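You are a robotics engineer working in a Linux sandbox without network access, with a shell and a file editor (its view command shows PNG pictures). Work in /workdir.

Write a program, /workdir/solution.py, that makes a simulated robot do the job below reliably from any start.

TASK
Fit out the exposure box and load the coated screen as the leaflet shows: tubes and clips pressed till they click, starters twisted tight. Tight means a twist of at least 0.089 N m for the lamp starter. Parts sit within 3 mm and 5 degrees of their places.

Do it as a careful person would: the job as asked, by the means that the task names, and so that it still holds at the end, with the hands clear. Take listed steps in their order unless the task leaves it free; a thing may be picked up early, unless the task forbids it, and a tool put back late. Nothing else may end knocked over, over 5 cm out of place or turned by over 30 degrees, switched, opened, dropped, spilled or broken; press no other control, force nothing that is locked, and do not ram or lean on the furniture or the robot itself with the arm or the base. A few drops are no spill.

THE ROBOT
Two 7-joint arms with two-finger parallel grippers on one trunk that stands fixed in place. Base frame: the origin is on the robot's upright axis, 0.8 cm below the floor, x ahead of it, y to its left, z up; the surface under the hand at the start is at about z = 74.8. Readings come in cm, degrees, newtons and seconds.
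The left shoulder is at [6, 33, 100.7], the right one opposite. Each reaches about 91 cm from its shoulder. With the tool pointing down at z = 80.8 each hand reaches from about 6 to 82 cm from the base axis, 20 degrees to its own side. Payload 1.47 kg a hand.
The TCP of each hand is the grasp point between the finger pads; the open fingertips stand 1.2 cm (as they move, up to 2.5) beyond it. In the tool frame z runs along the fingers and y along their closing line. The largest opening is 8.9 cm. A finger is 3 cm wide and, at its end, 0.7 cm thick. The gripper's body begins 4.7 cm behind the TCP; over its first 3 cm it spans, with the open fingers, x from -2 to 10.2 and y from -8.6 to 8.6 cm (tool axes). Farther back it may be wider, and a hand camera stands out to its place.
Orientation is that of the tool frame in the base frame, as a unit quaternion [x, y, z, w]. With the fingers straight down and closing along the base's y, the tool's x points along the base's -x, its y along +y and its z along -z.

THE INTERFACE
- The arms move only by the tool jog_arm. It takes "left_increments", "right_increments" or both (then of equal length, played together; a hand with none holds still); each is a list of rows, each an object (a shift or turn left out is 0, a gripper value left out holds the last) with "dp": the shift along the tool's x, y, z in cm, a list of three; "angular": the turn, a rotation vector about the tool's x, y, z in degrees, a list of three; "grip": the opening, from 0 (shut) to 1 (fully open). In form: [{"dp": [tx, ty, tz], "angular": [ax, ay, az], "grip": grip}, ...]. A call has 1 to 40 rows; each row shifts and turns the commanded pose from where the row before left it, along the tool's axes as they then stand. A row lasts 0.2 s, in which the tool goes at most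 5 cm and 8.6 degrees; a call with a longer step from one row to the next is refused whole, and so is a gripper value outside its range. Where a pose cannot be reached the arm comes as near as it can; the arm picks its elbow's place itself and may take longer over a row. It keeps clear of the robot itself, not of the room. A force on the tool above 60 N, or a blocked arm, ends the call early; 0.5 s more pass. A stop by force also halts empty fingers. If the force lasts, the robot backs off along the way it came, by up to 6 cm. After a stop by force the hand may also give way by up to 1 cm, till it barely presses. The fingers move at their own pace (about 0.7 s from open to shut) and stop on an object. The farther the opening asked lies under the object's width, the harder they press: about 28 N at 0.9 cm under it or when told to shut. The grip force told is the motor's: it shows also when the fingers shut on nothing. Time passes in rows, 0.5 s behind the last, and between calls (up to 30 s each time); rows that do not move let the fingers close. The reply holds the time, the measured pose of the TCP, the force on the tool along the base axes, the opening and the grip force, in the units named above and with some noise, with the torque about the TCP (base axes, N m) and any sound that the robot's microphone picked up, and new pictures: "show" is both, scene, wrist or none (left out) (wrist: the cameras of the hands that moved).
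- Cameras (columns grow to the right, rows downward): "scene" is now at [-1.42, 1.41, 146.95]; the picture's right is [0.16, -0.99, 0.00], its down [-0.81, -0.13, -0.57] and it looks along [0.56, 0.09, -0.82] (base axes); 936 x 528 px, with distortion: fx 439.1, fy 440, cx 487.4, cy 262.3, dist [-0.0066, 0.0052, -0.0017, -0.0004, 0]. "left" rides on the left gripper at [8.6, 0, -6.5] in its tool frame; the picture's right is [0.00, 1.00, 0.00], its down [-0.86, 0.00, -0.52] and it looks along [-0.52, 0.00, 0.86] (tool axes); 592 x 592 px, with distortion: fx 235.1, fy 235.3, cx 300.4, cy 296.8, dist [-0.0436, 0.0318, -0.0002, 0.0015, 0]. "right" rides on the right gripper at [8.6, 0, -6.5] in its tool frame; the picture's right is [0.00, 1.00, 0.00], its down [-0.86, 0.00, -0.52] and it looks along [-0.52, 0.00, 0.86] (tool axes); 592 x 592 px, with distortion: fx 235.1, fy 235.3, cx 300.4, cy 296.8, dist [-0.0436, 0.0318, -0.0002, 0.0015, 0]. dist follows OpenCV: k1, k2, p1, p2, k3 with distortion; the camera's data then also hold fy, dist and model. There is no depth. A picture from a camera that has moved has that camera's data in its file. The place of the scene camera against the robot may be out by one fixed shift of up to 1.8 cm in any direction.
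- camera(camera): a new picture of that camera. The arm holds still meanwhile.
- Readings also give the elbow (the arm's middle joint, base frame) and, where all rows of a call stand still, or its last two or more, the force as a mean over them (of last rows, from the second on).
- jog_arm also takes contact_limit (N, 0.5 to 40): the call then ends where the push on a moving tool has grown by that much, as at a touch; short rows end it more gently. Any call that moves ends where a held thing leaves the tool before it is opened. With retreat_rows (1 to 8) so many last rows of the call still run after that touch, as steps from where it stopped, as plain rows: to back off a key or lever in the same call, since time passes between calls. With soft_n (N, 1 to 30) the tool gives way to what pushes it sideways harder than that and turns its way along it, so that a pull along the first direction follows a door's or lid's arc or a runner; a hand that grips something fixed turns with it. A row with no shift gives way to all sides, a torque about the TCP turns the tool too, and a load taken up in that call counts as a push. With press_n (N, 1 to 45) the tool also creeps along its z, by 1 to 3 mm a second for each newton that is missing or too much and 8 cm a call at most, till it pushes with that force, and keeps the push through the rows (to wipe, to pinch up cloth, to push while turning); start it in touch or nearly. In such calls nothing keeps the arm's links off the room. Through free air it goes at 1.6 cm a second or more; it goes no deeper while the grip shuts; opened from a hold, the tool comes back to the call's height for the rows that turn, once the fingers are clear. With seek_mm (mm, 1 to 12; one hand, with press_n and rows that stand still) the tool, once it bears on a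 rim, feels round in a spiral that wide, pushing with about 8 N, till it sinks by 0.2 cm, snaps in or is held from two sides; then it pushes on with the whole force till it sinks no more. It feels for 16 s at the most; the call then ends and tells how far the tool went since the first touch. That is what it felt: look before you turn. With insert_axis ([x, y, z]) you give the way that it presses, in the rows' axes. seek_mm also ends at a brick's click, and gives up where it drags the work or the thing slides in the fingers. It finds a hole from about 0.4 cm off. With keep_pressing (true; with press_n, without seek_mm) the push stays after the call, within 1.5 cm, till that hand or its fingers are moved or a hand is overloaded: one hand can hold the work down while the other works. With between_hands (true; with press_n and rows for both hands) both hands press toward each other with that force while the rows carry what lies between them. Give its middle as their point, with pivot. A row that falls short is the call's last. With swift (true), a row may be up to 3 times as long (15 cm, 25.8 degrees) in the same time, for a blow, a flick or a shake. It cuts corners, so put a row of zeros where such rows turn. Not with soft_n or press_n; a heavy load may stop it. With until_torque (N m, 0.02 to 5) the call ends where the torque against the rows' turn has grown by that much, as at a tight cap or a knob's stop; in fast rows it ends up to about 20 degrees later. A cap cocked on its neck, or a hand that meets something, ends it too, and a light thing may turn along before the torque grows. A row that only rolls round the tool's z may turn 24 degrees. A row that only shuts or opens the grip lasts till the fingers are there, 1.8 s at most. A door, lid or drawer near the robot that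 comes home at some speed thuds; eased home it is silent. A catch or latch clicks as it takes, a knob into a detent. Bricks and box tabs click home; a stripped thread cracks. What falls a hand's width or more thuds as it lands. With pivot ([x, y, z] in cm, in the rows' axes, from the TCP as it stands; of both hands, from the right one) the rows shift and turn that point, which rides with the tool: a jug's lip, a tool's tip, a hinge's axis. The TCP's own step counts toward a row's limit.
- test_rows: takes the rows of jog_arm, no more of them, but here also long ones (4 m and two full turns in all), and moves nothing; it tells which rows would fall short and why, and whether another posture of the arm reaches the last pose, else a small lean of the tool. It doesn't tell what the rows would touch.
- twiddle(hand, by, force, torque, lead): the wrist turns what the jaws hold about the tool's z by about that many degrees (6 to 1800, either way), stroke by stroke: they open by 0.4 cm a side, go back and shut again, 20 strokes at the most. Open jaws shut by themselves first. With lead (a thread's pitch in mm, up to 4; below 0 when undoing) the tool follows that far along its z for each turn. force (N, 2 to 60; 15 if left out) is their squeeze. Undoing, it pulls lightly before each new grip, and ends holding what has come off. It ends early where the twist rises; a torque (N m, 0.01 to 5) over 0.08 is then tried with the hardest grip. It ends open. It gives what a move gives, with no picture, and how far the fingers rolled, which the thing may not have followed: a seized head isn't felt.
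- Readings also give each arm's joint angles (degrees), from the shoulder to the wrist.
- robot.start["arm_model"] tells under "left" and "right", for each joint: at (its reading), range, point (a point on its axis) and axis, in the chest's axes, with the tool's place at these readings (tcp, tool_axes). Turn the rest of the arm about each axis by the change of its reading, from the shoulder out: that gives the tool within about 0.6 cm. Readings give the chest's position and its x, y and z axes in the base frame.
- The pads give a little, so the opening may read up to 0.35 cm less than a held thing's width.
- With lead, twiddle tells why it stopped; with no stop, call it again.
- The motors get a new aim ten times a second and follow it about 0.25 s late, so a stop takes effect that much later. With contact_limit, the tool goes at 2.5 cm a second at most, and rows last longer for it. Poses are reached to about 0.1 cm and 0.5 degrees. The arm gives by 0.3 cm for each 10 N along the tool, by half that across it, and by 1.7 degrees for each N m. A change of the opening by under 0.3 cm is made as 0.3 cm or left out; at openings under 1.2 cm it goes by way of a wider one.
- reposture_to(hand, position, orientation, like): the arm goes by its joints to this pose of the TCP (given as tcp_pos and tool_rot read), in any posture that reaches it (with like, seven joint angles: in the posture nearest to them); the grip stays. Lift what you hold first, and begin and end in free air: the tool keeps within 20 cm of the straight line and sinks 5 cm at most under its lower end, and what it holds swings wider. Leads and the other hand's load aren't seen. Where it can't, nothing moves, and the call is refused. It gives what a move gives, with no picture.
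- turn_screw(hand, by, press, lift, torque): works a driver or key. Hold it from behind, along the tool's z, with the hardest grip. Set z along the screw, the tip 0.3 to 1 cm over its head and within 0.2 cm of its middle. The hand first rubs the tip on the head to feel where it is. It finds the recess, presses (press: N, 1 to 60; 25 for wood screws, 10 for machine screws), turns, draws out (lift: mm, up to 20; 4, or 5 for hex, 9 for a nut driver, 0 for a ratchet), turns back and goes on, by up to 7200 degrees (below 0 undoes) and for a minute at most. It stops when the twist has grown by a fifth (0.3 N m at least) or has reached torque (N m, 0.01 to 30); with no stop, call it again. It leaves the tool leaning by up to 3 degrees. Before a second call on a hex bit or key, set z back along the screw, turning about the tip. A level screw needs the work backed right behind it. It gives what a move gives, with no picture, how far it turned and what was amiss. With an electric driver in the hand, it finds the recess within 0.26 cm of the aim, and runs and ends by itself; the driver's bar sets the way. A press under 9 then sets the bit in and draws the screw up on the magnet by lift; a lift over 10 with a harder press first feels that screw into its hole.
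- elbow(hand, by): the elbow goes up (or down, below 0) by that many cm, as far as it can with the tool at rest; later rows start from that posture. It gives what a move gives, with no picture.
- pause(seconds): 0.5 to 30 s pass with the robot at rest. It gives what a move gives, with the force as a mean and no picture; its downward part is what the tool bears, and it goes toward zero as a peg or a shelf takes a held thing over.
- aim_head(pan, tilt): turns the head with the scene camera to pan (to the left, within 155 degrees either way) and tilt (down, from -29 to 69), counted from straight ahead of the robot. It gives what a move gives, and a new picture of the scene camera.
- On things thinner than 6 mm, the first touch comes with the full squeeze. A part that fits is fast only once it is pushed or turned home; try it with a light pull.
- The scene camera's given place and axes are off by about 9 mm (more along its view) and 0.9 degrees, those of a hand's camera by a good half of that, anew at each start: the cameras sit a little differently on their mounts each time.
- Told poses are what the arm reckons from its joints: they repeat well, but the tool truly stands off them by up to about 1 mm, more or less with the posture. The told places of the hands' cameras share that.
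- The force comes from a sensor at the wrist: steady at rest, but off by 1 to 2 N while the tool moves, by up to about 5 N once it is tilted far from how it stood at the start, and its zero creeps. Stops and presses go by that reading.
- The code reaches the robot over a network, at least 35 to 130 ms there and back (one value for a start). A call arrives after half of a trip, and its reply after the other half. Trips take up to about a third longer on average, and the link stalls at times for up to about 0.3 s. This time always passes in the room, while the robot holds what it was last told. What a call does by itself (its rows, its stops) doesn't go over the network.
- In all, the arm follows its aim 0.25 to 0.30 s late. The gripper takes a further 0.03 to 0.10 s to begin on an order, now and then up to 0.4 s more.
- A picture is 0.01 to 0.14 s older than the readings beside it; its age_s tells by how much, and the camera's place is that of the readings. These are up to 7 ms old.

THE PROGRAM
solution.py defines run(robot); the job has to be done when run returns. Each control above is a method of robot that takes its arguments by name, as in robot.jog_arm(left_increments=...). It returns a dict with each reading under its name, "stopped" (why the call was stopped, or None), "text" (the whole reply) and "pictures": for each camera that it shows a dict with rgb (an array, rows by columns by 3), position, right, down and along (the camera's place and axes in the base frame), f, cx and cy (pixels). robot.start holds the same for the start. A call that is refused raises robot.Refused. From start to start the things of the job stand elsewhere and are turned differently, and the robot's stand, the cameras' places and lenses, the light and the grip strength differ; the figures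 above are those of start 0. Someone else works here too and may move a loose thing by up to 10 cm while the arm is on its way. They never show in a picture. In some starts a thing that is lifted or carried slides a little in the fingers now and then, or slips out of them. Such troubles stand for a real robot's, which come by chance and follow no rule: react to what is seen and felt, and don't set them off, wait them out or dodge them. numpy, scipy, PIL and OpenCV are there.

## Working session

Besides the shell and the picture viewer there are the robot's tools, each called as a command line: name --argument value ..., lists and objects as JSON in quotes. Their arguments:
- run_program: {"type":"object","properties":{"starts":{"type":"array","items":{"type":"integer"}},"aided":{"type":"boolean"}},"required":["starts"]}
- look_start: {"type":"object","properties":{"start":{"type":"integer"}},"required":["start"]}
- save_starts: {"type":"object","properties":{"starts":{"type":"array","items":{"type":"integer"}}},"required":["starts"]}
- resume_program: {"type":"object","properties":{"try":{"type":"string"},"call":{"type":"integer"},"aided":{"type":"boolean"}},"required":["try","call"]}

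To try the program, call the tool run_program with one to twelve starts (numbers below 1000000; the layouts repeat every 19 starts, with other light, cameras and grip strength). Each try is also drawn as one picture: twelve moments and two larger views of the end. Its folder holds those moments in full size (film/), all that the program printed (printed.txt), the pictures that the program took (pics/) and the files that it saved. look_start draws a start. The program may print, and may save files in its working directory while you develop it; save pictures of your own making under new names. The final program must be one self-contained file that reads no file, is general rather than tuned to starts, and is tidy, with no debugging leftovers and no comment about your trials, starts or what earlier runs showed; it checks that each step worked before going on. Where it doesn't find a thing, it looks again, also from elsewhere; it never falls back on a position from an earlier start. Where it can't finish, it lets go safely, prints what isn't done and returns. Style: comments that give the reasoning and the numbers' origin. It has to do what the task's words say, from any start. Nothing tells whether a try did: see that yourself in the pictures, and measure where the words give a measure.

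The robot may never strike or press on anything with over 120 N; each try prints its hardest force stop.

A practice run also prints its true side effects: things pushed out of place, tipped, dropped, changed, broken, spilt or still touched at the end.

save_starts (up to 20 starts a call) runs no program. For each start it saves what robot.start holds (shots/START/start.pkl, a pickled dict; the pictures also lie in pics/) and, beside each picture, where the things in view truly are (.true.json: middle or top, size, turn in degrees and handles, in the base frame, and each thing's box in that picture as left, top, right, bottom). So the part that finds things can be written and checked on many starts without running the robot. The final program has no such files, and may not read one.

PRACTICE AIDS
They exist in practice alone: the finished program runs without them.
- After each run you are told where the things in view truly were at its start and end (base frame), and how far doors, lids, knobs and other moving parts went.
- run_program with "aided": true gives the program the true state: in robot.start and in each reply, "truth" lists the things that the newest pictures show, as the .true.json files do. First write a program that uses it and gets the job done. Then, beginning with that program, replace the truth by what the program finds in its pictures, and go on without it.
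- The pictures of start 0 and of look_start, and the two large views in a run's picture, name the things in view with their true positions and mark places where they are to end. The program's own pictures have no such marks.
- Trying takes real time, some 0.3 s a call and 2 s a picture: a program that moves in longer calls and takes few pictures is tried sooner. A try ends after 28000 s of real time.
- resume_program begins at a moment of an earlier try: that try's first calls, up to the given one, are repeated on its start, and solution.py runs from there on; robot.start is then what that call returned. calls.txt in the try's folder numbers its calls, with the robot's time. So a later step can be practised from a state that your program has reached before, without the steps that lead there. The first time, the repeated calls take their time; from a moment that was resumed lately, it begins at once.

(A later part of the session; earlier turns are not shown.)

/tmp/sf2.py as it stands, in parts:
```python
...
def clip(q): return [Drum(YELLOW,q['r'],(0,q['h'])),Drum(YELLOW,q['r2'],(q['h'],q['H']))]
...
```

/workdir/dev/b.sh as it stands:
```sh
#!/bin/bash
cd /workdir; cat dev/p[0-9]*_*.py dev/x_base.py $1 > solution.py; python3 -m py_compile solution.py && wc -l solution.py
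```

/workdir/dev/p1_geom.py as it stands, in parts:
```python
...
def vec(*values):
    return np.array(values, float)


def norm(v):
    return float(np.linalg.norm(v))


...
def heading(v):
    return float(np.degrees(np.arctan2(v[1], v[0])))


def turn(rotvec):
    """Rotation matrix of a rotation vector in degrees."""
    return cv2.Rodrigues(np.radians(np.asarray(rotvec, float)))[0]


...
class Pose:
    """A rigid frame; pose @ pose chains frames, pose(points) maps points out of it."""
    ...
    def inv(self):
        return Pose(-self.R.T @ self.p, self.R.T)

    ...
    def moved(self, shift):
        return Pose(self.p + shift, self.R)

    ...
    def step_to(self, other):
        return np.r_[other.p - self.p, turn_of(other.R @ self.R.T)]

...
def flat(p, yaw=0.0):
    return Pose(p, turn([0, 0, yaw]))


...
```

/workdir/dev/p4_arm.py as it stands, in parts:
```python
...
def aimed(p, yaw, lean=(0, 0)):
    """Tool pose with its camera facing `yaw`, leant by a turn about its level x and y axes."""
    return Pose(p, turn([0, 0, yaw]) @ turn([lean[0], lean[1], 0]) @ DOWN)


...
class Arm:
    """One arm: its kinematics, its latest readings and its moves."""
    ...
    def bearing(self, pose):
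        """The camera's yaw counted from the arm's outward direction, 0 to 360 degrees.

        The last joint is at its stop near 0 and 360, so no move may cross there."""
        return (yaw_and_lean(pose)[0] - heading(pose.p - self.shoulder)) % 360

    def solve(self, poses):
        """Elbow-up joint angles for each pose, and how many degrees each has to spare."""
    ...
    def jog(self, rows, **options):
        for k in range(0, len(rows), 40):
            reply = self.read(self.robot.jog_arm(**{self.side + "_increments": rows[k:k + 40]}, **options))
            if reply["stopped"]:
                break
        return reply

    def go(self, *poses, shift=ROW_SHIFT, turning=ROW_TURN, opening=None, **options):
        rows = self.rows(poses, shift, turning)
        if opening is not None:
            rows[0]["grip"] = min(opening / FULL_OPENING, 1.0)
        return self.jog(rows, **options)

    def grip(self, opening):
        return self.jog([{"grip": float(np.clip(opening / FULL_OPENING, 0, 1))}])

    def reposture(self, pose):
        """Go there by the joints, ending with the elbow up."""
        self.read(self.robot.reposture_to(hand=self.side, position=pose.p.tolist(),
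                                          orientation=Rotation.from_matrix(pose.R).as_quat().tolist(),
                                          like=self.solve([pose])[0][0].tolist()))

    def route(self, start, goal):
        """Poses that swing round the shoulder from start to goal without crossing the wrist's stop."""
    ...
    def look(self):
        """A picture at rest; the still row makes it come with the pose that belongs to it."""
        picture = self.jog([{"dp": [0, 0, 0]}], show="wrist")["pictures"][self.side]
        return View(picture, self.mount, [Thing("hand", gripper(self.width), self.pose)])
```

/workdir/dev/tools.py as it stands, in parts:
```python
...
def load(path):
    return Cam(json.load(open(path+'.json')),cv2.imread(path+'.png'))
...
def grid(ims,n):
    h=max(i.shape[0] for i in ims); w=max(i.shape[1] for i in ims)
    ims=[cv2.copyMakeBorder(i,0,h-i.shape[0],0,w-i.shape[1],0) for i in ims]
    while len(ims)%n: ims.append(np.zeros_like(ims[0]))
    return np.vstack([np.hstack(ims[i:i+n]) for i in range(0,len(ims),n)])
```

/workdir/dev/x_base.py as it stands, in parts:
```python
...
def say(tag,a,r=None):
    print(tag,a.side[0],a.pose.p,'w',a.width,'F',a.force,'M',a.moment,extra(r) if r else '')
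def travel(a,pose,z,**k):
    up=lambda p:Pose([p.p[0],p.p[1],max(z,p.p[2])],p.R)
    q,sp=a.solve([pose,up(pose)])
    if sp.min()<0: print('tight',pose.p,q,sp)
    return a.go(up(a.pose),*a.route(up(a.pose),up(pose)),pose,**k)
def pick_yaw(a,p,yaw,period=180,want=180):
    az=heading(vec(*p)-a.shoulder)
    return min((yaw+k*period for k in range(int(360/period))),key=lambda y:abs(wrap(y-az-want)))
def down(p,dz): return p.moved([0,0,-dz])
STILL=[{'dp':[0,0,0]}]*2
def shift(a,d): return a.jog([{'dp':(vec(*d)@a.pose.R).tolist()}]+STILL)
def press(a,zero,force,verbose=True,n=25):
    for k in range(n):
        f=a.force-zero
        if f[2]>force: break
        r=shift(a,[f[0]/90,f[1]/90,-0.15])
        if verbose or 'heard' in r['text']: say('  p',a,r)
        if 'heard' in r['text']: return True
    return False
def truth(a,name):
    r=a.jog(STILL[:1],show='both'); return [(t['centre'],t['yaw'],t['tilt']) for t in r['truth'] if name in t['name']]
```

run_program --starts '[0]' --aided true

```text
start 0: the program ran to its end; ended at 109 s after 68 calls; force stops 0; side effects: none; picture: runs/014_start0/film.png
truly, at the start (base frame, cm): exposure box middle [46.5, 22.0, 78.7], turned -6.0 degrees; acrylic pane middle [35.3, 63.0, 77.0], turned -90.0 degrees; coated screen middle [67.6, 64.8, 76.5], turned 40.0 degrees; pressure pad middle [65.3, -19.4, 78.2], turned 102.0 degrees; steel weight middle [50.3, -0.9, 78.6], turned 90.0 degrees; steel weight middle [50.3, -8.9, 78.6], turned 90.0 degrees; lamp tube middle [28.7, -11.3, 76.7], turned -90.0 degrees; lamp tube middle [33.4, -11.3, 76.7], turned -90.0 degrees; lamp tube middle [38.1, -11.3, 76.7], turned -90.0 degrees; lamp starter middle [55.2, -17.6, 76.5], turned 155.0 degrees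; lamp starter middle [44.1, -5.3, 77.2], turned 90.0 degrees; lamp starter middle [45.1, -9.1, 76.5], turned -77.0 degrees; pane clip middle [42.7, -15.7, 76.4], turned 90.0 degrees; pane clip middle [44.0, -22.9, 76.4], turned 90.0 degrees; pane clip middle [50.6, -16.6, 76.4], turned 90.0 degrees; pane clip middle [54.7, -31.6, 75.8], turned -8.0 degrees
truly, at the end (base frame, cm): exposure box middle [46.5, 22.0, 78.7], turned -6.0 degrees; acrylic pane middle [38.4, 59.4, 77.0], turned -90.0 degrees; coated screen middle [67.6, 64.8, 76.5], turned 40.0 degrees; pressure pad middle [65.3, -19.4, 78.2], turned 102.0 degrees; steel weight middle [50.3, -0.9, 78.6], turned 90.0 degrees; steel weight middle [50.3, -8.9, 78.6], turned 90.0 degrees; lamp tube middle [28.7, -11.3, 76.7], turned -90.0 degrees; lamp tube middle [33.4, -11.3, 76.7], turned -90.0 degrees; lamp tube middle [38.1, -11.3, 76.7], turned -90.0 degrees; lamp starter middle [58.6, 20.7, 78.6], turned -93.0 degrees; lamp starter middle [44.1, -5.3, 77.2], turned 90.0 degrees; lamp starter middle [45.1, -9.1, 76.5], turned -77.0 degrees; pane clip middle [42.7, -15.7, 76.4], turned 90.0 degrees; pane clip middle [44.0, -22.9, 76.4], turned 90.0 degrees; pane clip middle [50.6, -16.6, 76.4], turned 90.0 degrees; pane clip middle [54.7, -31.6, 75.8], turned -8.0 degrees
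grip r [ 53.91 -17.02  78.05] w 2.13 F [-0.2 -0.4  0.5] M [ 0.06 -0.03  0.  ] 
A r [ 42.    -0.07 100.06] w 2.13 F [0.2 0.3 0.1] M [-0.03 -0.02  0.05] 
[ 41.9 -10.7 -11.6 133.9  55.   45.6  83.6] (array([[ 29.7 , -10.39,   0.  , 133.64,  56.98,  47.1 ,  82.57]]), array([29.1])) [ 0.   -0.07  0.06  0.18  0.04  0.11]
pre l [ 42.05   7.61 105.44] w 3.39 F [0.8 0.2 0.4] M [ 0.02  0.08 -0.08] 
[ 49.6 -22.8 -28.2 134.4  39.   53.9 -88.5] (array([[ 16.72, -19.42,   0.  , 133.03,  50.1 ,  61.99, -96.31]]), array([35.97])) [ 0.05  0.01  0.03 -0.08 -0.09  0.21] [-0.   -0.71 -0.71] [-0.   -0.71 -0.71]
at l [ 41.89   3.98 101.78] w 3.39 F [0.8 0.1 0.5] M [ 0.04  0.09 -0.09] 
grip l [ 41.96   4.02 101.82] w 2.13 F [3.1 1.  0.3] M [ 0.02 -0.07 -0.12] 
  R r [ 41.92  -0.04 100.04] w 2.13 F [-2.3 -1.4  1.3] M [0.04 0.1  0.16] 
[([58.8, 20.7, 81.8], 18.0, 180), ([44.1, -5.3, 77.2], 90.0, 0), ([45.1, -9.1, 76.5], -77.0, 90)]
touch l [58.52 20.77 81.89] w 2.13 F [-0.1  0.  -0.3] M [ 0.   -0.01  0.  ] stopped in row 11 (left hand): the force on the tool changed by as much as was asked; the commanded pose now lies on the row's line, as far along as the tool got
[58.47 20.75 81.5 ]
8:0.02,81.31 15:0.01,81.31 23:0.00,81.31 30:0.00,81.31 37:0.01,81.31 45:0.00,81.31 52:0.00,81.34 60:0.01,81.34 68:0.00,81.34 75:0.01,81.34 78:0.01,81.31 81:0.01,81.31 84:0.01,81.31 87:0.00,81.31 90:0.00,81.31 93:0.01,81.31 96:0.01,81.31 99:0.01,81.31 102:0.01,81.31 105:0.01,81.31 108:0.02,81.31 111:0.01,81.31
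[([58.6, 20.7, 78.6], -93.0, 180), ([44.1, -5.3, 77.2], 90.0, 0), ([45.1, -9.1, 76.5], -77.0, 90)]
pane grip l [45.78 63.04 78.56] w 0.0 F [ 0.   0.5 -0.1] M [-0.07  0.    0.  ] 
lift l [45.96 63.   79.13] w 0.0 F [0. 0. 0.] M [0.   0.01 0.  ] 
([38.4, 59.4, 77.0], -90.0, 0)
lift l [45.85 62.97 79.66] w 0.0 F [-0.3  0.2 -0.1] M [-0.02 -0.04  0.  ] 
([38.4, 59.4, 77.0], -90.0, 0)
lift l [45.96 62.99 80.64] w 0.0 F [ 0.   0.  -0.3] M [0.01 0.   0.  ] 
([38.4, 59.4, 77.0], -90.0, 0)
lift l [45.91 63.01 82.65] w 0.0 F [-0.2  0.4 -0.2] M [-0.05 -0.03  0.  ] 
([38.4, 59.4, 77.0], -90.0, 0)
([38.4, 59.4, 77.0], -90.0, 0)
```

```bash
cd /workdir; python3 - <<'E'
import json,glob,collections
c=collections.Counter()
for s in range(19):
    import pickle
    T={}
    for f in glob.glob(f'shots/{s}/pics/*.true.json'):
        for t in json.load(open(f))['things']: T[t['name'],tuple(t['centre'])]=t
    print(s,[(t['tilt'],t['yaw']) for t in T.values() if 'starter' in t['name']],[t['tilt'] for t in T.values() if 'clip' in t['name']],[t['tilt'] for t in T.values() if 'weight' in t['name']],[t['tilt'] for t in T.values() if 'screen' in t['name'] or 'pad' in t['name'] or 'pane'==t['name'][-4:]])
E
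ls runs/013_start0/pics/*.png | xargs -n1 basename | tr '\n' ' '; python3 - <<'E'
import sys; sys.path.insert(0,'dev')
from lib import *
fs=sorted(glob.glob('runs/013_start0/pics/*.png'))[3:]
cv2.imwrite('tmp/a.png',grid([cv2.imread(f)[::-1,::-1] if 'scene' not in f else cv2.imread(f)[:,172:764] for f in fs[:6]],3))
E
```

```text
0 [(90, 155.0), (0, 90.0), (90, -77.0)] [0, 0, 0, 0] [0, 0] [0, 2, 0]
1 [(0, 89.0), (0, 89.0), (90, 80.0)] [22, 0, 0, 14] [0, 0] [0, 2, 4]
2 [(90, -4.0), (0, 79.0), (90, 31.0)] [0, 20, 0, 0] [0, 0] [0, 0, 0]
3 [(90, -13.0), (0, 76.0), (0, 76.0)] [0, 22, 0, 0] [0, 0] [0, 0, 0]
4 [(103, 77.0), (0, 76.0), (0, 76.0)] [21, 0, 0, 0] [0, 0] [0, 0, 0]
5 [(0, 75.0), (90, 72.0), (0, 75.0)] [0, 20, 0, 0] [0, 0] [0, 0, 2]
6 [(0, 84.0), (90, 79.0), (90, 93.0)] [0, 19, 0, 0] [0, 0] [0, 0, 2]
7 [(90, 90.0), (0, 90.0), (0, 90.0)] [0, 16, 0, 0] [0, 0] [0, 0, 0]
8 [(90, -8.0), (0, 86.0), (0, 86.0)] [0, 0, 0, 0] [0, 0] [0, 0, 3]
9 [(0, 101.0), (90, 12.0), (0, 101.0)] [0, 16, 0, 0] [0, 0] [0, 0, 2]
10 [(90, -149.0), (90, 101.0), (0, 93.0)] [0, 0, 0, 0] [0, 0] [0, 0, 0]
11 [(0, 104.0), (90, 31.0), (0, 104.0)] [0, 16, 0, 0] [0, 0] [0, 0, 3]
12 [(0, 80.0), (0, 80.0), (0, 80.0)] [0, 0, 0, 0] [0, 0] [0, 2, 4]
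13 [(90, 120.0), (0, 83.0), (90, 105.0)] [0, 0, 0, 0] [0, 0] [0, 0, 3]
14 [(0, 94.0), (0, 94.0), (0, 94.0)] [0, 17, 0, 0] [0, 0] [0, 0, 2]
15 [(90, 80.0), (0, 88.0), (90, 81.0)] [0, 0, 0, 0] [11, 0] [0, 0, 6]
16 [(0, 96.0), (0, 96.0), (0, 96.0)] [0, 0, 0, 0] [11, 0] [0, 0, 3]
17 [(90, 53.0), (0, 104.0), (90, -118.0)] [0, 22, 16, 0] [0, 0] [0, 0, 2]
18 [(76, 124.0), (0, 94.0), (0, 94.0)] [0, 0, 0, 0] [0, 0] [0, 0, 0]
000_left.png 000_right.png 000_scene.png 005_right.png 010_right.png 014_left.png 015_scene.png 017_left.png 023_left.png 029_left.png 030_left.png 030_scene.png 057_left.png 057_scene.png 061_right.png 065_right.png 070_left.png 071_scene.png 073_left.png 079_left.png 084_left.png 086_left.png 086_scene.png 119_left.png 119_scene.png 
```

View /workdir/tmp/a.png

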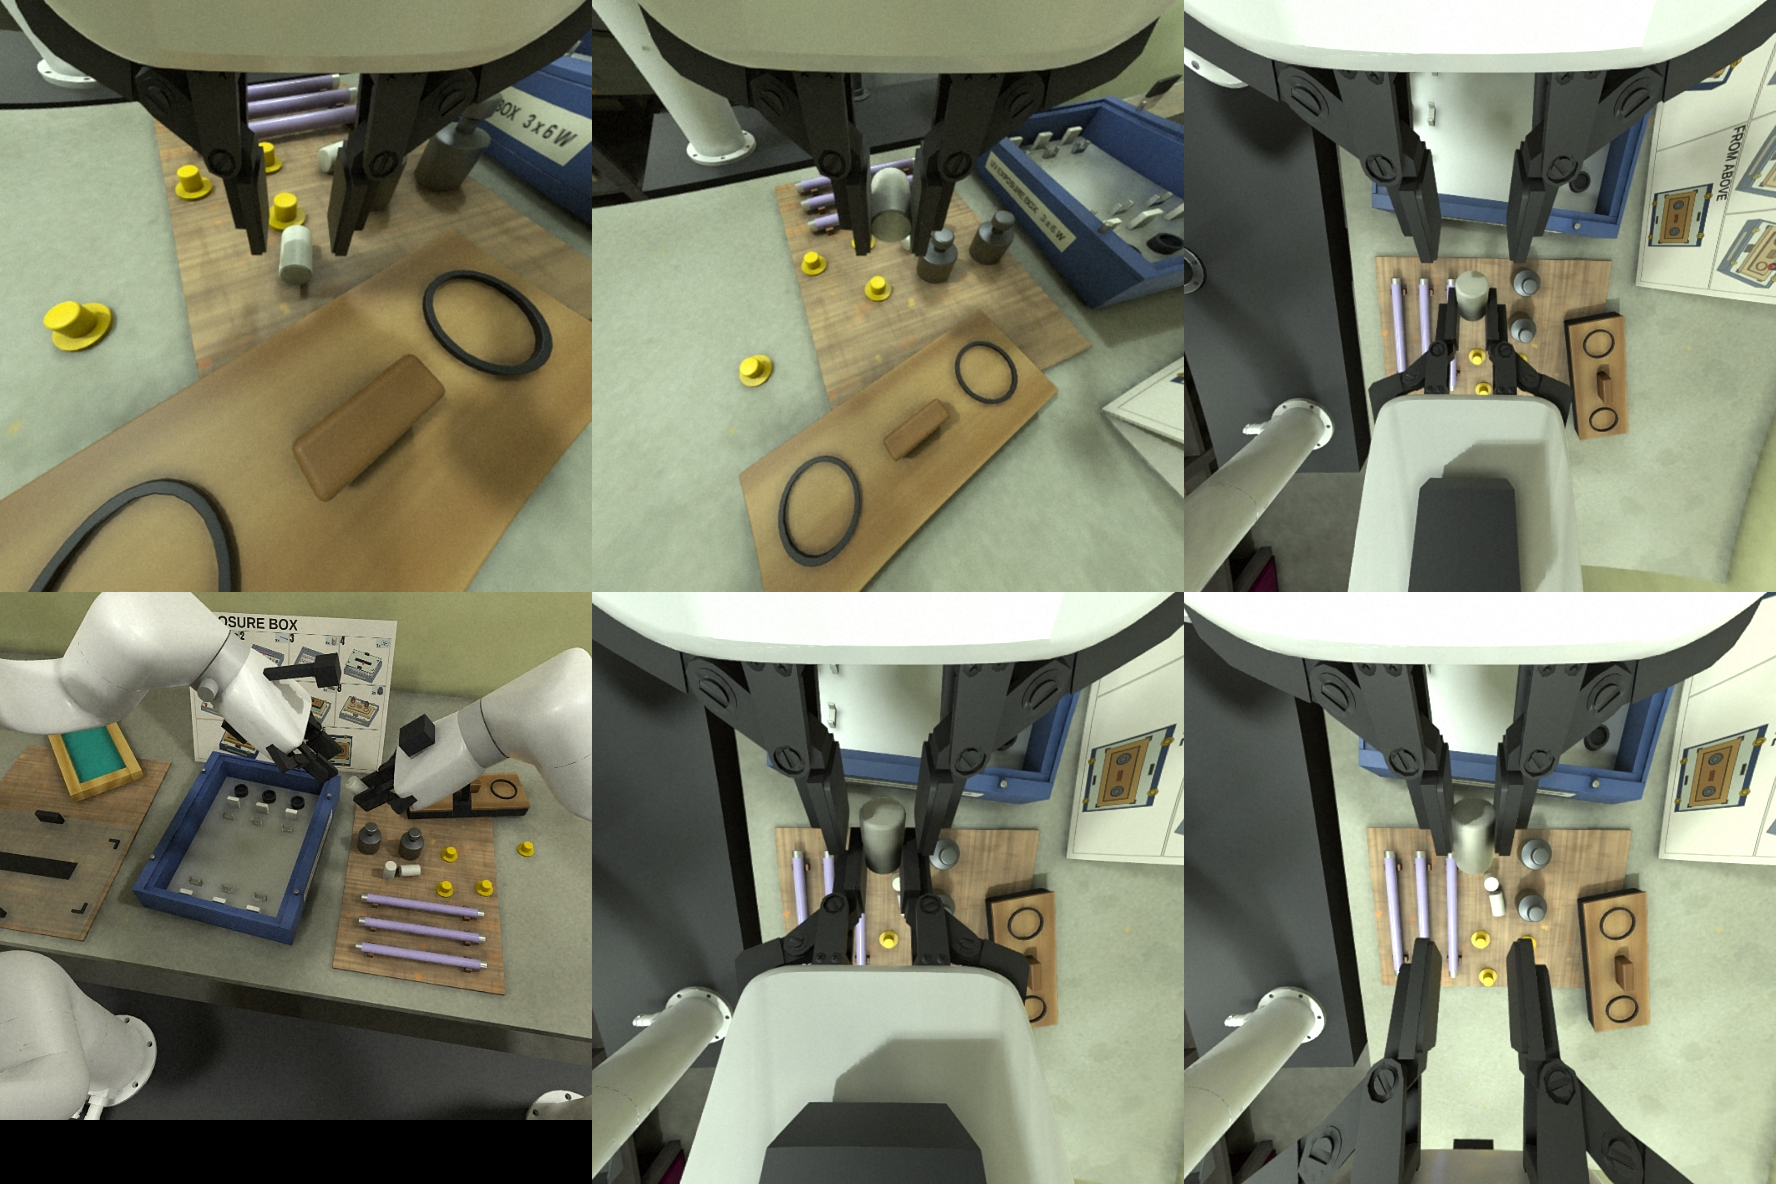

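```bash
cd /workdir && python3 - <<'E'
import sys; sys.path.insert(0,'dev')
from lib import *
D='runs/013_start0/pics/'
ims=[]
def z(f,c,k=6,g=1.0):
    im=cv2.imread(f+'.png')[::-1,::-1]; im=cv2.getRectSubPix(np.ascontiguousarray(im),(90,90),c)
    return cv2.resize(np.clip(im*g,0,255).astype(np.uint8),None,fx=k,fy=k,interpolation=cv2.INTER_CUBIC)
ims=[z(D+'005_right',(296,255)),z(D+'010_right',(298,205),g=1.3),z(D+'017_left',(290,240),g=1.3),z(D+'023_left',(288,243),g=1.2),z(D+'065_right',(298,205),g=1.3),z(D+'079_left',(288,243),g=1.2)]
cv2.imwrite('tmp/a.png',grid(ims,3))
E
```

```text
(no output)
```

View /workdir/tmp/a.png

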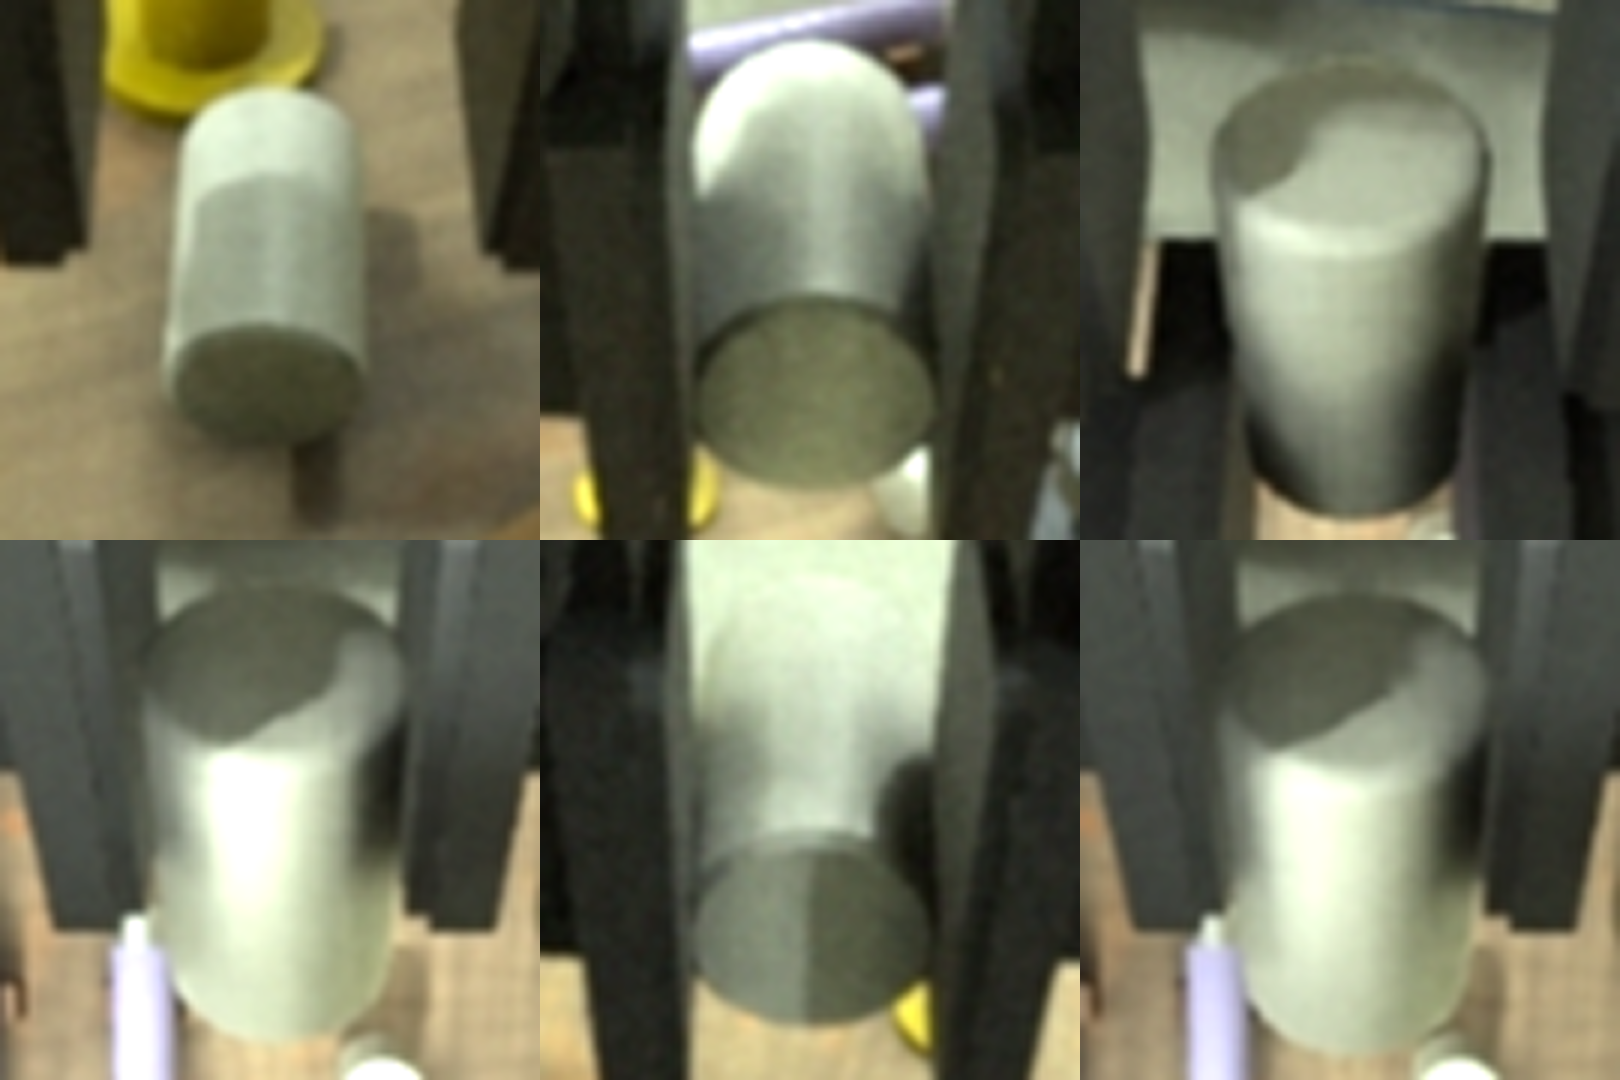

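```bash
cd /workdir && cat > dev/x5.py <<'E'
def run(robot):
    L,R=Arm(robot,'left'),Arm(robot,'right')
    z0=74.8; B=flat([46.5,22,z0],-6); H=z0+18
    L.reposture(aimed([30,35,105],180)); R.reposture(aimed([40,-25,105],heading(vec(40,-25,0)-R.shoulder)+180))
    a=R; c=vec(55.28,-17.48,76.45)
    for yaw in (157.9,-22.1):
        g=aimed(c+[0,0,1.65]-turn([0,0,yaw])@[-0.8,0,0],yaw)
        travel(a,down(g,-4),H,opening=3.2); a.go(g,shift=1); r=a.grip(0); a.go(down(g,-15))
        for pose in (aimed([25,-15,104],180),aimed([35,-15,104],180,(0,50)),aimed([35,-25,108],90,(0,-60))):
            a.go(*a.route(a.pose,pose)); a.look()
        a.go(*a.route(a.pose,down(g,-15))); a.go(down(g,-1)); a.go(g,shift=0.3,contact_limit=3); a.grip(3.2); a.go(down(g,-15))
    R.go(*R.route(R.pose,aimed([25,-45,105],150)))
    a=L; c,yaw,_=truth(a,'pane')[0]
    for it in range(2):
        P=flat([c[0],c[1],75.4],yaw); p=P([0,10.6,0]); g=aimed(p+[0,0,0.6+0.15+2.5],pick_yaw(a,p,yaw))
        travel(a,down(g,-4),H if it==0 else 0,opening=3.0); c,yaw,_=truth(a,'acrylic')[0]; print(c)
    a.go(g,shift=1); zero=a.force; r=a.grip(0); say('pane grip',a,r)
    for dz in (0.5,1,2,4):
        r=a.go(down(g,-dz),shift=0.5); a.jog(STILL); say('lift',a,r); print(truth(a,'acrylic'),g.step_to(a.pose))
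    a.go(down(g,-14)); a.look(); print(truth(a,'acrylic'))
E
dev/b.sh dev/x5.py
```

```text
618 solution.py
```

run_program --starts '[0]' --aided true

```text
start 0: the program ran to its end; ended at 101 s after 55 calls; force stops 0; side effects: ex pane is still touched; picture: runs/015_start0/film.png
truly, at the start (base frame, cm): exposure box middle [46.5, 22.0, 78.7], turned -6.0 degrees; acrylic pane middle [35.3, 63.0, 77.0], turned -90.0 degrees; coated screen middle [67.6, 64.8, 76.5], turned 40.0 degrees; pressure pad middle [65.3, -19.4, 78.2], turned 102.0 degrees; steel weight middle [50.3, -0.9, 78.6], turned 90.0 degrees; steel weight middle [50.3, -8.9, 78.6], turned 90.0 degrees; lamp tube middle [28.7, -11.3, 76.7], turned -90.0 degrees; lamp tube middle [33.4, -11.3, 76.7], turned -90.0 degrees; lamp tube middle [38.1, -11.3, 76.7], turned -90.0 degrees; lamp starter middle [55.2, -17.6, 76.5], turned 155.0 degrees; lamp starter middle [44.1, -5.3, 77.2], turned 90.0 degrees; lamp starter middle [45.1, -9.1, 76.5], turned -77.0 degrees; pane clip middle [42.7, -15.7, 76.4], turned 90.0 degrees; pane clip middle [44.0, -22.9, 76.4], turned 90.0 degrees; pane clip middle [50.6, -16.6, 76.4], turned 90.0 degrees; pane clip middle [54.7, -31.6, 75.8], turned -8.0 degrees
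truly, at the end (base frame, cm): exposure box middle [46.5, 22.0, 78.7], turned -6.0 degrees; acrylic pane middle [37.8, 61.0, 90.5], turned -90.0 degrees; coated screen middle [67.6, 64.8, 76.5], turned 40.0 degrees; pressure pad middle [65.3, -19.4, 78.2], turned 102.0 degrees; steel weight middle [50.3, -0.9, 78.6], turned 90.0 degrees; steel weight middle [50.3, -8.9, 78.6], turned 90.0 degrees; lamp tube middle [28.7, -11.3, 76.7], turned -90.0 degrees; lamp tube middle [33.4, -11.3, 76.7], turned -90.0 degrees; lamp tube middle [38.1, -11.3, 76.7], turned -90.0 degrees; lamp starter middle [55.1, -17.8, 76.5], turned -113.0 degrees; lamp starter middle [44.1, -5.3, 77.2], turned 90.0 degrees; lamp starter middle [45.3, -9.0, 76.5], turned 11.0 degrees; pane clip middle [42.7, -15.7, 76.4], turned 90.0 degrees; pane clip middle [44.0, -22.9, 76.4], turned 90.0 degrees; pane clip middle [50.6, -16.6, 76.4], turned 90.0 degrees; pane clip middle [54.7, -31.6, 75.8], turned -8.0 degrees
[37.8, 61.2, 77.0]
[37.8, 61.2, 77.0]
pane grip l [48.69 61.25 79.02] w 1.2 F [ 2.4 -0.1  5.2] M [ 0.21 -0.07 -0.02] 
lift l [48.3  61.23 79.04] w 1.2 F [ 1.  -0.4  4.6] M [ 0.15 -0.09  0.12] 
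[([37.7, 61.0, 77.0], -90.0, 0)] [-0.1   0.03  0.39  0.16  0.    0.16]
lift l [48.2  61.13 79.32] w 1.2 F [ 0.2  0.  -2.4] M [ 0.01 -0.21  0.  ] 
[([37.6, 60.9, 77.2], -90.0, 0)] [-0.2  -0.07  0.67  0.    0.    0.16]
lift l [48.49 61.21 80.72] w 1.2 F [-0.1  0.2 -2.8] M [-0.01 -0.26  0.  ] 
[([37.9, 61.0, 78.7], -90.0, 0)] [ 0.09  0.01  2.06 -0.16  0.49  0.08]
lift l [48.37 61.25 82.65] w 1.2 F [ 0.5  0.2 -2.6] M [-0.02 -0.17  0.  ] 
[([37.8, 61.0, 80.5], -90.0, 0)] [-0.02  0.05  4.   -0.08  0.08  0.08]
[([37.8, 61.0, 90.5], -90.0, 1)]
```

```bash
cd /workdir; python3 - <<'E'
import sys; sys.path.insert(0,'dev')
from lib import *
fs=sorted(glob.glob('runs/015_start0/pics/*_right.png'))[1:7]
def z(f,c,k=6,g=1.3):
    im=cv2.imread(f)[::-1,::-1]; im=cv2.getRectSubPix(np.ascontiguousarray(im),(80,90),c)
    return cv2.resize(np.clip(im*g,0,255).astype(np.uint8),None,fx=k,fy=k,interpolation=cv2.INTER_CUBIC)
cv2.imwrite('tmp/a.png',grid([z(f,(298,245)) for f in fs],3))
E
```

```text
(no output)
```

View /workdir/tmp/a.png

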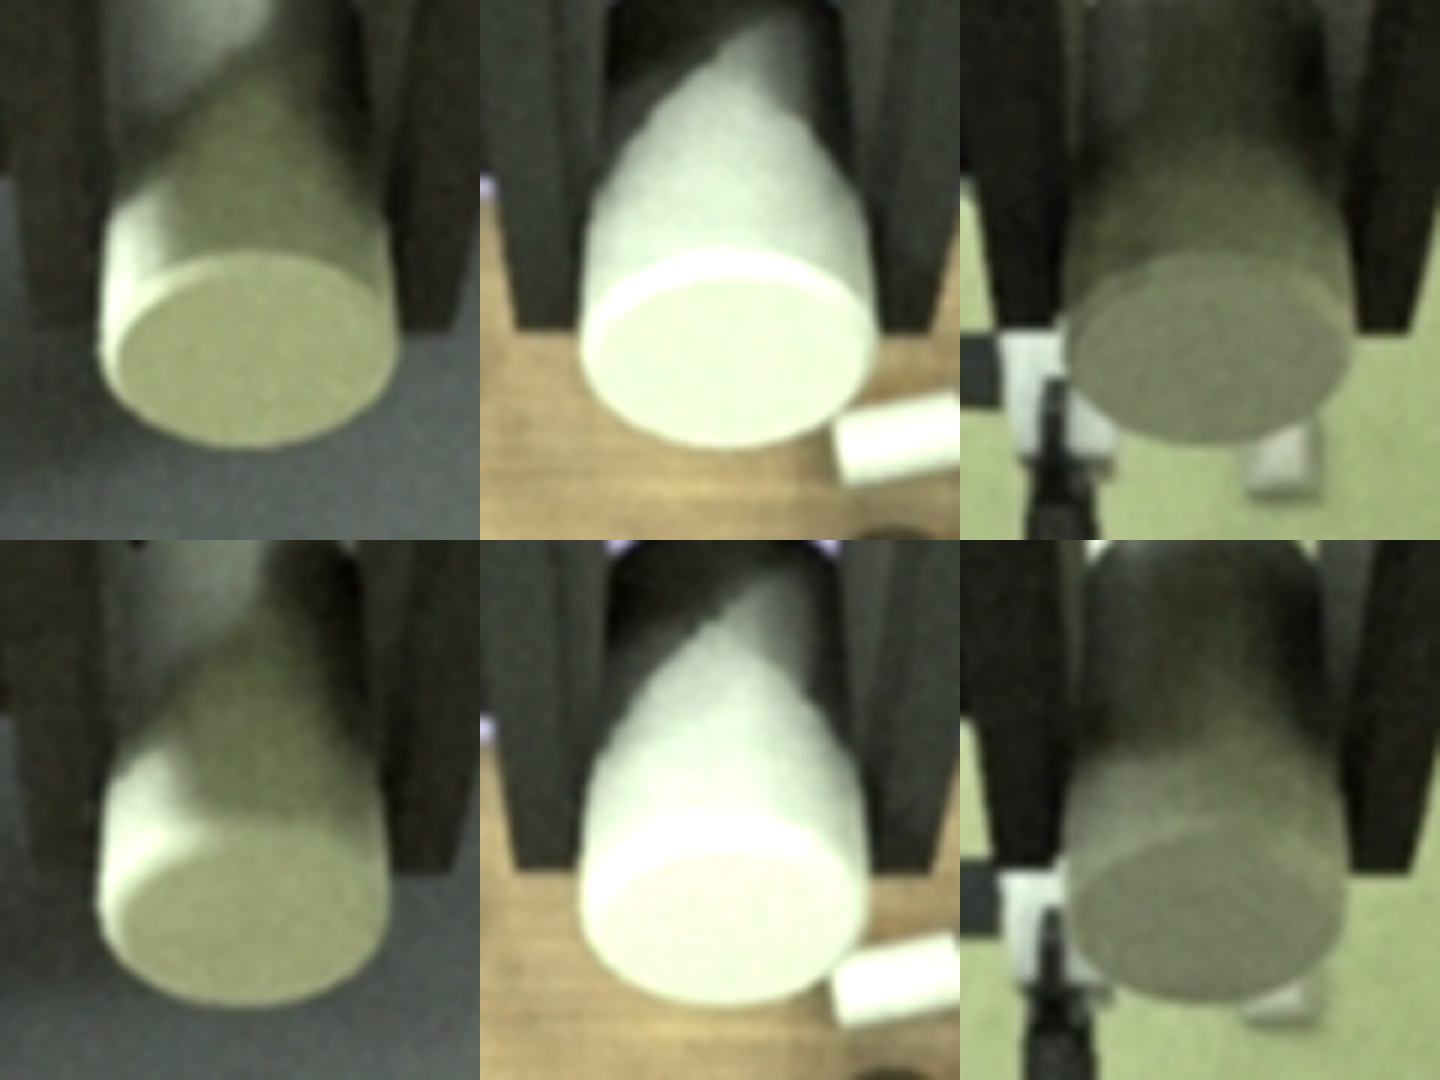

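```bash
cd /workdir; cat > dev/x6.py <<'E'
def run(robot):
    L,R=Arm(robot,'left'),Arm(robot,'right')
    z0=74.8; B=flat([46.5,22,z0],-6); H=z0+20
    a=L; c,yaw,_=truth(a,'acrylic')[0]; held=a.pose.inv()@flat(vec(*c)-[0,0,1.55],yaw)
    opts=[B@flat([0,0,6.1],k)@held.inv() for k in (0,180)]; q,sp=a.solve(opts); print(sp,[a.bearing(o) for o in opts])
    g=opts[int(np.argmax(sp))]
    travel(a,down(g,-3),H); a.jog(STILL); zero=a.force; print(truth(a,'acrylic'))
    r=a.go(down(g,0.4),shift=0.2,contact_limit=2); say('touch',a,r); print(g.p); press(a,zero,5); print(truth(a,'acrylic'))
    a.grip(2.4); a.go(down(g,-12)); a.look(); print(truth(a,'acrylic'))
    for c,stud,mode in (([42.6,-15.7],[-11,-13.1],0),([50.55,-16.6],[-11,13.1],1),([44,-22.9],[11,-13.1],2)):
        p=vec(*c,75.4); g=aimed(p+[0,0,0.5+2.5],pick_yaw(a,p,0 if mode<2 else -60))
        travel(a,down(g,-3),H,opening=3.2); a.go(g,shift=1); r=a.grip(0); say('clip',a,r)
        p=B([*stud,6.7]); g=aimed(p+[0,0,3.0],pick_yaw(a,p,B.yaw))
        travel(a,down(g,-2.5),H); tt=truth(a,'clip'); zero=a.force; hh=max(tt,key=lambda t:t[0][2])[0]; g=g.moved([p[0]-hh[0]+(0.25 if mode==2 else 0),p[1]-hh[1],0]); a.go(down(g,-2))
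        r=a.go(down(g,0.3),shift=0.2,contact_limit=3); say('touch',a,r); print(g.p)
        if mode==0: press(a,zero,25)
        else: r=a.jog(STILL*4,press_n=20,seek_mm=4); say('seek',a,r)
        a.grip(3.2); a.go(down(g,-6)); print(max(truth(a,'clip'),key=lambda t:-norm(t[0]-p)),p)
E
dev/b.sh dev/x6.py
```

```text
616 solution.py
```

resume_program --try "runs/015_start0" --call 55 --aided true

```text
start 0: the program ran to its end; ended at 193 s after 52 calls; force stops 0; side effects: none; picture: runs/016_start0/film.png
truly, at the start (base frame, cm): exposure box middle [46.5, 22.0, 78.7], turned -6.0 degrees; acrylic pane middle [35.3, 63.0, 77.0], turned -90.0 degrees; coated screen middle [67.6, 64.8, 76.5], turned 40.0 degrees; pressure pad middle [65.3, -19.4, 78.2], turned 102.0 degrees; steel weight middle [50.3, -0.9, 78.6], turned 90.0 degrees; steel weight middle [50.3, -8.9, 78.6], turned 90.0 degrees; lamp tube middle [28.7, -11.3, 76.7], turned -90.0 degrees; lamp tube middle [33.4, -11.3, 76.7], turned -90.0 degrees; lamp tube middle [38.1, -11.3, 76.7], turned -90.0 degrees; lamp starter middle [55.2, -17.6, 76.5], turned 155.0 degrees; lamp starter middle [44.1, -5.3, 77.2], turned 90.0 degrees; lamp starter middle [45.1, -9.1, 76.5], turned -77.0 degrees; pane clip middle [42.7, -15.7, 76.4], turned 90.0 degrees; pane clip middle [44.0, -22.9, 76.4], turned 90.0 degrees; pane clip middle [50.6, -16.6, 76.4], turned 90.0 degrees; pane clip middle [54.7, -31.6, 75.8], turned -8.0 degrees
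truly, at the end (base frame, cm): exposure box middle [46.5, 22.0, 78.7], turned -6.0 degrees; acrylic pane middle [46.5, 22.0, 82.6], turned 174.0 degrees; coated screen middle [67.6, 64.8, 76.5], turned 40.0 degrees; pressure pad middle [65.3, -19.4, 78.2], turned 102.0 degrees; steel weight middle [50.3, -0.9, 78.6], turned 90.0 degrees; steel weight middle [50.3, -8.9, 78.6], turned 90.0 degrees; lamp tube middle [28.7, -11.3, 76.7], turned -90.0 degrees; lamp tube middle [33.4, -11.3, 76.7], turned -90.0 degrees; lamp tube middle [38.1, -11.3, 76.7], turned -90.0 degrees; lamp starter middle [55.1, -17.8, 76.5], turned -113.0 degrees; lamp starter middle [44.1, -5.3, 77.2], turned 90.0 degrees; lamp starter middle [45.3, -9.0, 76.5], turned 11.0 degrees; pane clip middle [34.2, 10.2, 82.6], turned 79.0 degrees; pane clip middle [56.1, 7.9, 82.6], turned 144.0 degrees; pane clip middle [37.0, 36.2, 82.5], turned 83.0 degrees; pane clip middle [54.7, -31.6, 75.8], turned -8.0 degrees
ng as the tool got
[45.52 11.49 84.59]
  p l [45.56 11.48 84.61] w 1.2 F [0.3 0.  1.6] M [0.03 0.06 0.  ] 
  p l [45.52 11.48 84.61] w 1.2 F [0.9 1.  3.1] M [-0.05 -0.25  0.09] 
[([46.5, 22.0, 82.6], 174.0, 0)]
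[([46.5, 22.0, 82.6], 174.0, 0)]
clip l [ 42.64 -15.72  78.45] w 1.8 F [-0.2  0.5  0.1] M [-0.06 -0.02  0.  ] 
touch l [34.12 10.11 85.57] w 1.8 F [0.2 0.4 0. ] M [-0.01  0.03  0.01] stopped in row 7 (left hand): the force on the tool changed by as much as was asked; the commanded pose now lies on the row's line, as far along as the tool got
[34.08 10.14 84.5 ]
  p l [34.13 10.11 85.57] w 1.8 F [-0.5  0.7  2. ] M [0.03 0.04 0.01] 
  p l [34.13 10.1  85.57] w 1.8 F [-2.6  2.4  7.3] M [0.04 0.09 0.02] 
  p l [34.13 10.1  85.57] w 1.8 F [-3.4  3.3  9.5] M [0.05 0.12 0.02] 
  p l [34.13 10.11 85.57] w 1.8 F [-3.   2.7 12.4] M [0.09 0.09 0.02] 
  p l [34.13 10.11 85.56] w 1.8 F [-3.5  3.2 14.9] M [0.14 0.15 0.02] 
  p l [34.13 10.11 85.56] w 1.8 F [-5.4  4.8 19.7] M [0.15 0.19 0.03] 
  p l [34.12 10.13 85.55] w 1.8 F [-4.3  3.4 20.5] M [0.19 0.12 0.03] 
  p l [34.12 10.13 85.55] w 1.8 F [-5.9  5.  25.1] M [0.2  0.17 0.03] 
([34.2, 10.2, 82.6], 79.0, 0) [34.19 10.12 81.5 ]
clip l [ 50.55 -16.63  78.49] w 1.8 F [ 0.  -0.1  1.4] M [-0.02  0.    0.  ] 
touch l [36.89 36.14 85.6 ] w 1.8 F [-0.2  0.8  0. ] M [-0.05 -0.04  0.  ] stopped in row 7 (left hand): the force on the tool changed by as much as was asked; the commanded pose now lies on the row's line, as far along as the tool got
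[36.86 36.16 84.5 ]
seek l [36.95 36.25 84.53] w 1.8 F [0.3 0.2 0.2] M [-0.02  0.04  0.02] the left tool went since the first touch: [-0.04, 0.06, -1.01] | heard: snap | stopped in row 8 (left hand): it sank and bears again, or is held from two sides; the commanded pose is now the measured one
([37.0, 36.2, 82.5], 83.0, 0) [36.93 36.18 81.5 ]
clip l [ 44.05 -22.89  78.48] w 1.77 F [0.1 0.3 1.7] M [-0.08 -0.06  0.  ] 
touch l [56.46  7.75 85.67] w 1.77 F [-0.2  0.4  0.2] M [-0.03 -0.01  0.  ] stopped in row 7 (left hand): the force on the tool changed by as much as was asked; the commanded pose now lies on the row's line, as far along as the tool got
[56.49  7.84 84.5 ]
seek l [56.2   7.91 84.71] w 1.77 F [-0.4  0.1  1.1] M [-0.03  0.   -0.01] the left tool went since the first touch: [-0.32, 0.18, -0.98] | stopped in row 8 (left hand): it sank and bears again, or is held from two sides; the commanded pose is now the measured one
([56.1, 7.9, 82.6], 144.0, 0) [56.07  7.82 81.5 ]
```

```bash
cd /workdir && cut -c1-330 runs/016_start0/printed.txt
```

```text
[-11.76  24.56] [354.5219711469125, 202.41570812288015]
[([46.4, 22.0, 85.3], 174.0, 1)]
touch l [45.52 11.49 84.65] w 1.2 F [-0.1  0.  -1.3] M [-0.04 -0.12  0.04] stopped in row 17 (left hand): the force on the tool changed by as much as was asked; the commanded pose now lies on the row's line, as far along as the tool got
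[45.52 11.49 84.59]
  p l [45.56 11.48 84.61] w 1.2 F [0.3 0.  1.6] M [0.03 0.06 0.  ] 
  p l [45.52 11.48 84.61] w 1.2 F [0.9 1.  3.1] M [-0.05 -0.25  0.09] 
[([46.5, 22.0, 82.6], 174.0, 0)]
[([46.5, 22.0, 82.6], 174.0, 0)]
clip l [ 42.64 -15.72  78.45] w 1.8 F [-0.2  0.5  0.1] M [-0.06 -0.02  0.  ] 
touch l [34.12 10.11 85.57] w 1.8 F [0.2 0.4 0. ] M [-0.01  0.03  0.01] stopped in row 7 (left hand): the force on the tool changed by as much as was asked; the commanded pose now lies on the row's line, as far along as the tool got
[34.08 10.14 84.5 ]
  p l [34.13 10.11 85.57] w 1.8 F [-0.5  0.7  2. ] M [0.03 0.04 0.01] 
  p l [34.13 10.1  85.57] w 1.8 F [-2.6  2.4  7.3] M [0.04 0.09 0.02] 
  p l [34.13 10.1  85.57] w 1.8 F [-3.4  3.3  9.5] M [0.05 0.12 0.02] 
  p l [34.13 10.11 85.57] w 1.8 F [-3.   2.7 12.4] M [0.09 0.09 0.02] 
  p l [34.13 10.11 85.56] w 1.8 F [-3.5  3.2 14.9] M [0.14 0.15 0.02] 
  p l [34.13 10.11 85.56] w 1.8 F [-5.4  4.8 19.7] M [0.15 0.19 0.03] 
  p l [34.12 10.13 85.55] w 1.8 F [-4.3  3.4 20.5] M [0.19 0.12 0.03] 
  p l [34.12 10.13 85.55] w 1.8 F [-5.9  5.  25.1] M [0.2  0.17 0.03] 
([34.2, 10.2, 82.6], 79.0, 0) [34.19 10.12 81.5 ]
clip l [ 50.55 -16.63  78.49] w 1.8 F [ 0.  -0.1  1.4] M [-0.02  0.    0.  ] 
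touch l [36.89 36.14 85.6 ] w 1.8 F [-0.2  0.8  0. ] M [-0.05 -0.04  0.  ] stopped in row 7 (left hand): the force on the tool changed by as much as was asked; the commanded pose now lies on the row's line, as far along as the tool got
[36.86 36.16 84.5 ]
seek l [36.95 36.25 84.53] w 1.8 F [0.3 0.2 0.2] M [-0.02  0.04  0.02] the left tool went since the first touch: [-0.04, 0.06, -1.01] | heard: snap | stopped in row 8 (left hand): it sank and bears again, or is held from two sides; the commanded pose is now the measured one
([37.0, 36.2, 82.5], 83.0, 0) [36.93 36.18 81.5 ]
clip l [ 44.05 -22.89  78.48] w 1.77 F [0.1 0.3 1.7] M [-0.08 -0.06  0.  ] 
touch l [56.46  7.75 85.67] w 1.77 F [-0.2  0.4  0.2] M [-0.03 -0.01  0.  ] stopped in row 7 (left hand): the force on the tool changed by as much as was asked; the commanded pose now lies on the row's line, as far along as the tool got
[56.49  7.84 84.5 ]
seek l [56.2   7.91 84.71] w 1.77 F [-0.4  0.1  1.1] M [-0.03  0.   -0.01] the left tool went since the first touch: [-0.32, 0.18, -0.98] | stopped in row 8 (left hand): it sank and bears again, or is held from two sides; the commanded pose is now the measured one
([56.1, 7.9, 82.6], 144.0, 0) [56.07  7.82 81.5 ]
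```

```bash
cd /workdir; cat > dev/x7.py <<'E'
def run(robot):
    L,R=Arm(robot,'left'),Arm(robot,'right')
    z0=74.8; B=flat([46.5,22,z0],-6); H=z0+24
    a=L; p=B([11,-13.1,6.8]); g=aimed(p+[0,0,3.0],pick_yaw(a,p,B.yaw)); a.go(g); a.jog(STILL); zero=a.force; a.grip(0); press(a,zero,25); 
    r=shift(a,[0,0,0.2]); say('pull',a,r)
    a.grip(3.2); a.go(down(g,-12))
    def move(name,S,grasp,goals,opening):
        opts=[(S@gr,G@gr) for gr in (grasp,grasp@flat([0,0,0],180)) for G in goals]
        sp=[a.solve(list(o))[1].min() for o in opts]; g,h=opts[int(np.argmax(sp))]; print(name,np.round(sp))
        travel(a,down(g,-4),H,opening=opening); print(truth(a,name)); zero=a.force; r=a.go(g,shift=1,contact_limit=4); r=a.grip(0); say('grip',a,r)
        a.go(down(g,-6),shift=1); a.jog(STILL); say('held',a); print(truth(a,name))
        travel(a,down(h,-3),H); print(truth(a,name)); zero=a.force
        r=a.go(down(h,0.4),shift=0.2,contact_limit=2); say('touch',a,r); print(h.p); press(a,zero,4,False); a.grip(opening); a.go(down(a.pose,-8)); print(truth(a,name))
    move('screen',Pose([67.5,64.8,75.45],turn([0,0,40.2])@turn([0,2.2,0])),aimed([-4,-6.25,0.6+2.5],0),[B@flat([0,0,6.8],k) for k in (0,180)],3.6)
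    a.go(*a.route(a.pose,aimed([25,45,105],200)))
    a=R; move('pad',flat([65.3,-19.4,75.4],102),aimed([0,0,3.3+2.5],0),[B@flat([0,0,6.9],k) for k in (0,180)],3.2)
    a.go(*a.route(a.pose,aimed([25,-45,105],160)))
    a=L
    for c,x in (([50.3,-0.9],8),([50.3,-8.9],-8)):
        move('weight',flat([*c,75.4]),aimed([0,0,3.9+2.5] if x>0 else [0,0,1.5+2.3],0),[B@flat([x,0,9.9],k) for k in (0,90,180,270)],3.6 if x>0 else 5.6)
    a.go(*a.route(a.pose,aimed([25,45,105],200)))
E
dev/b.sh dev/x7.py
```

```text
619 solution.py
```

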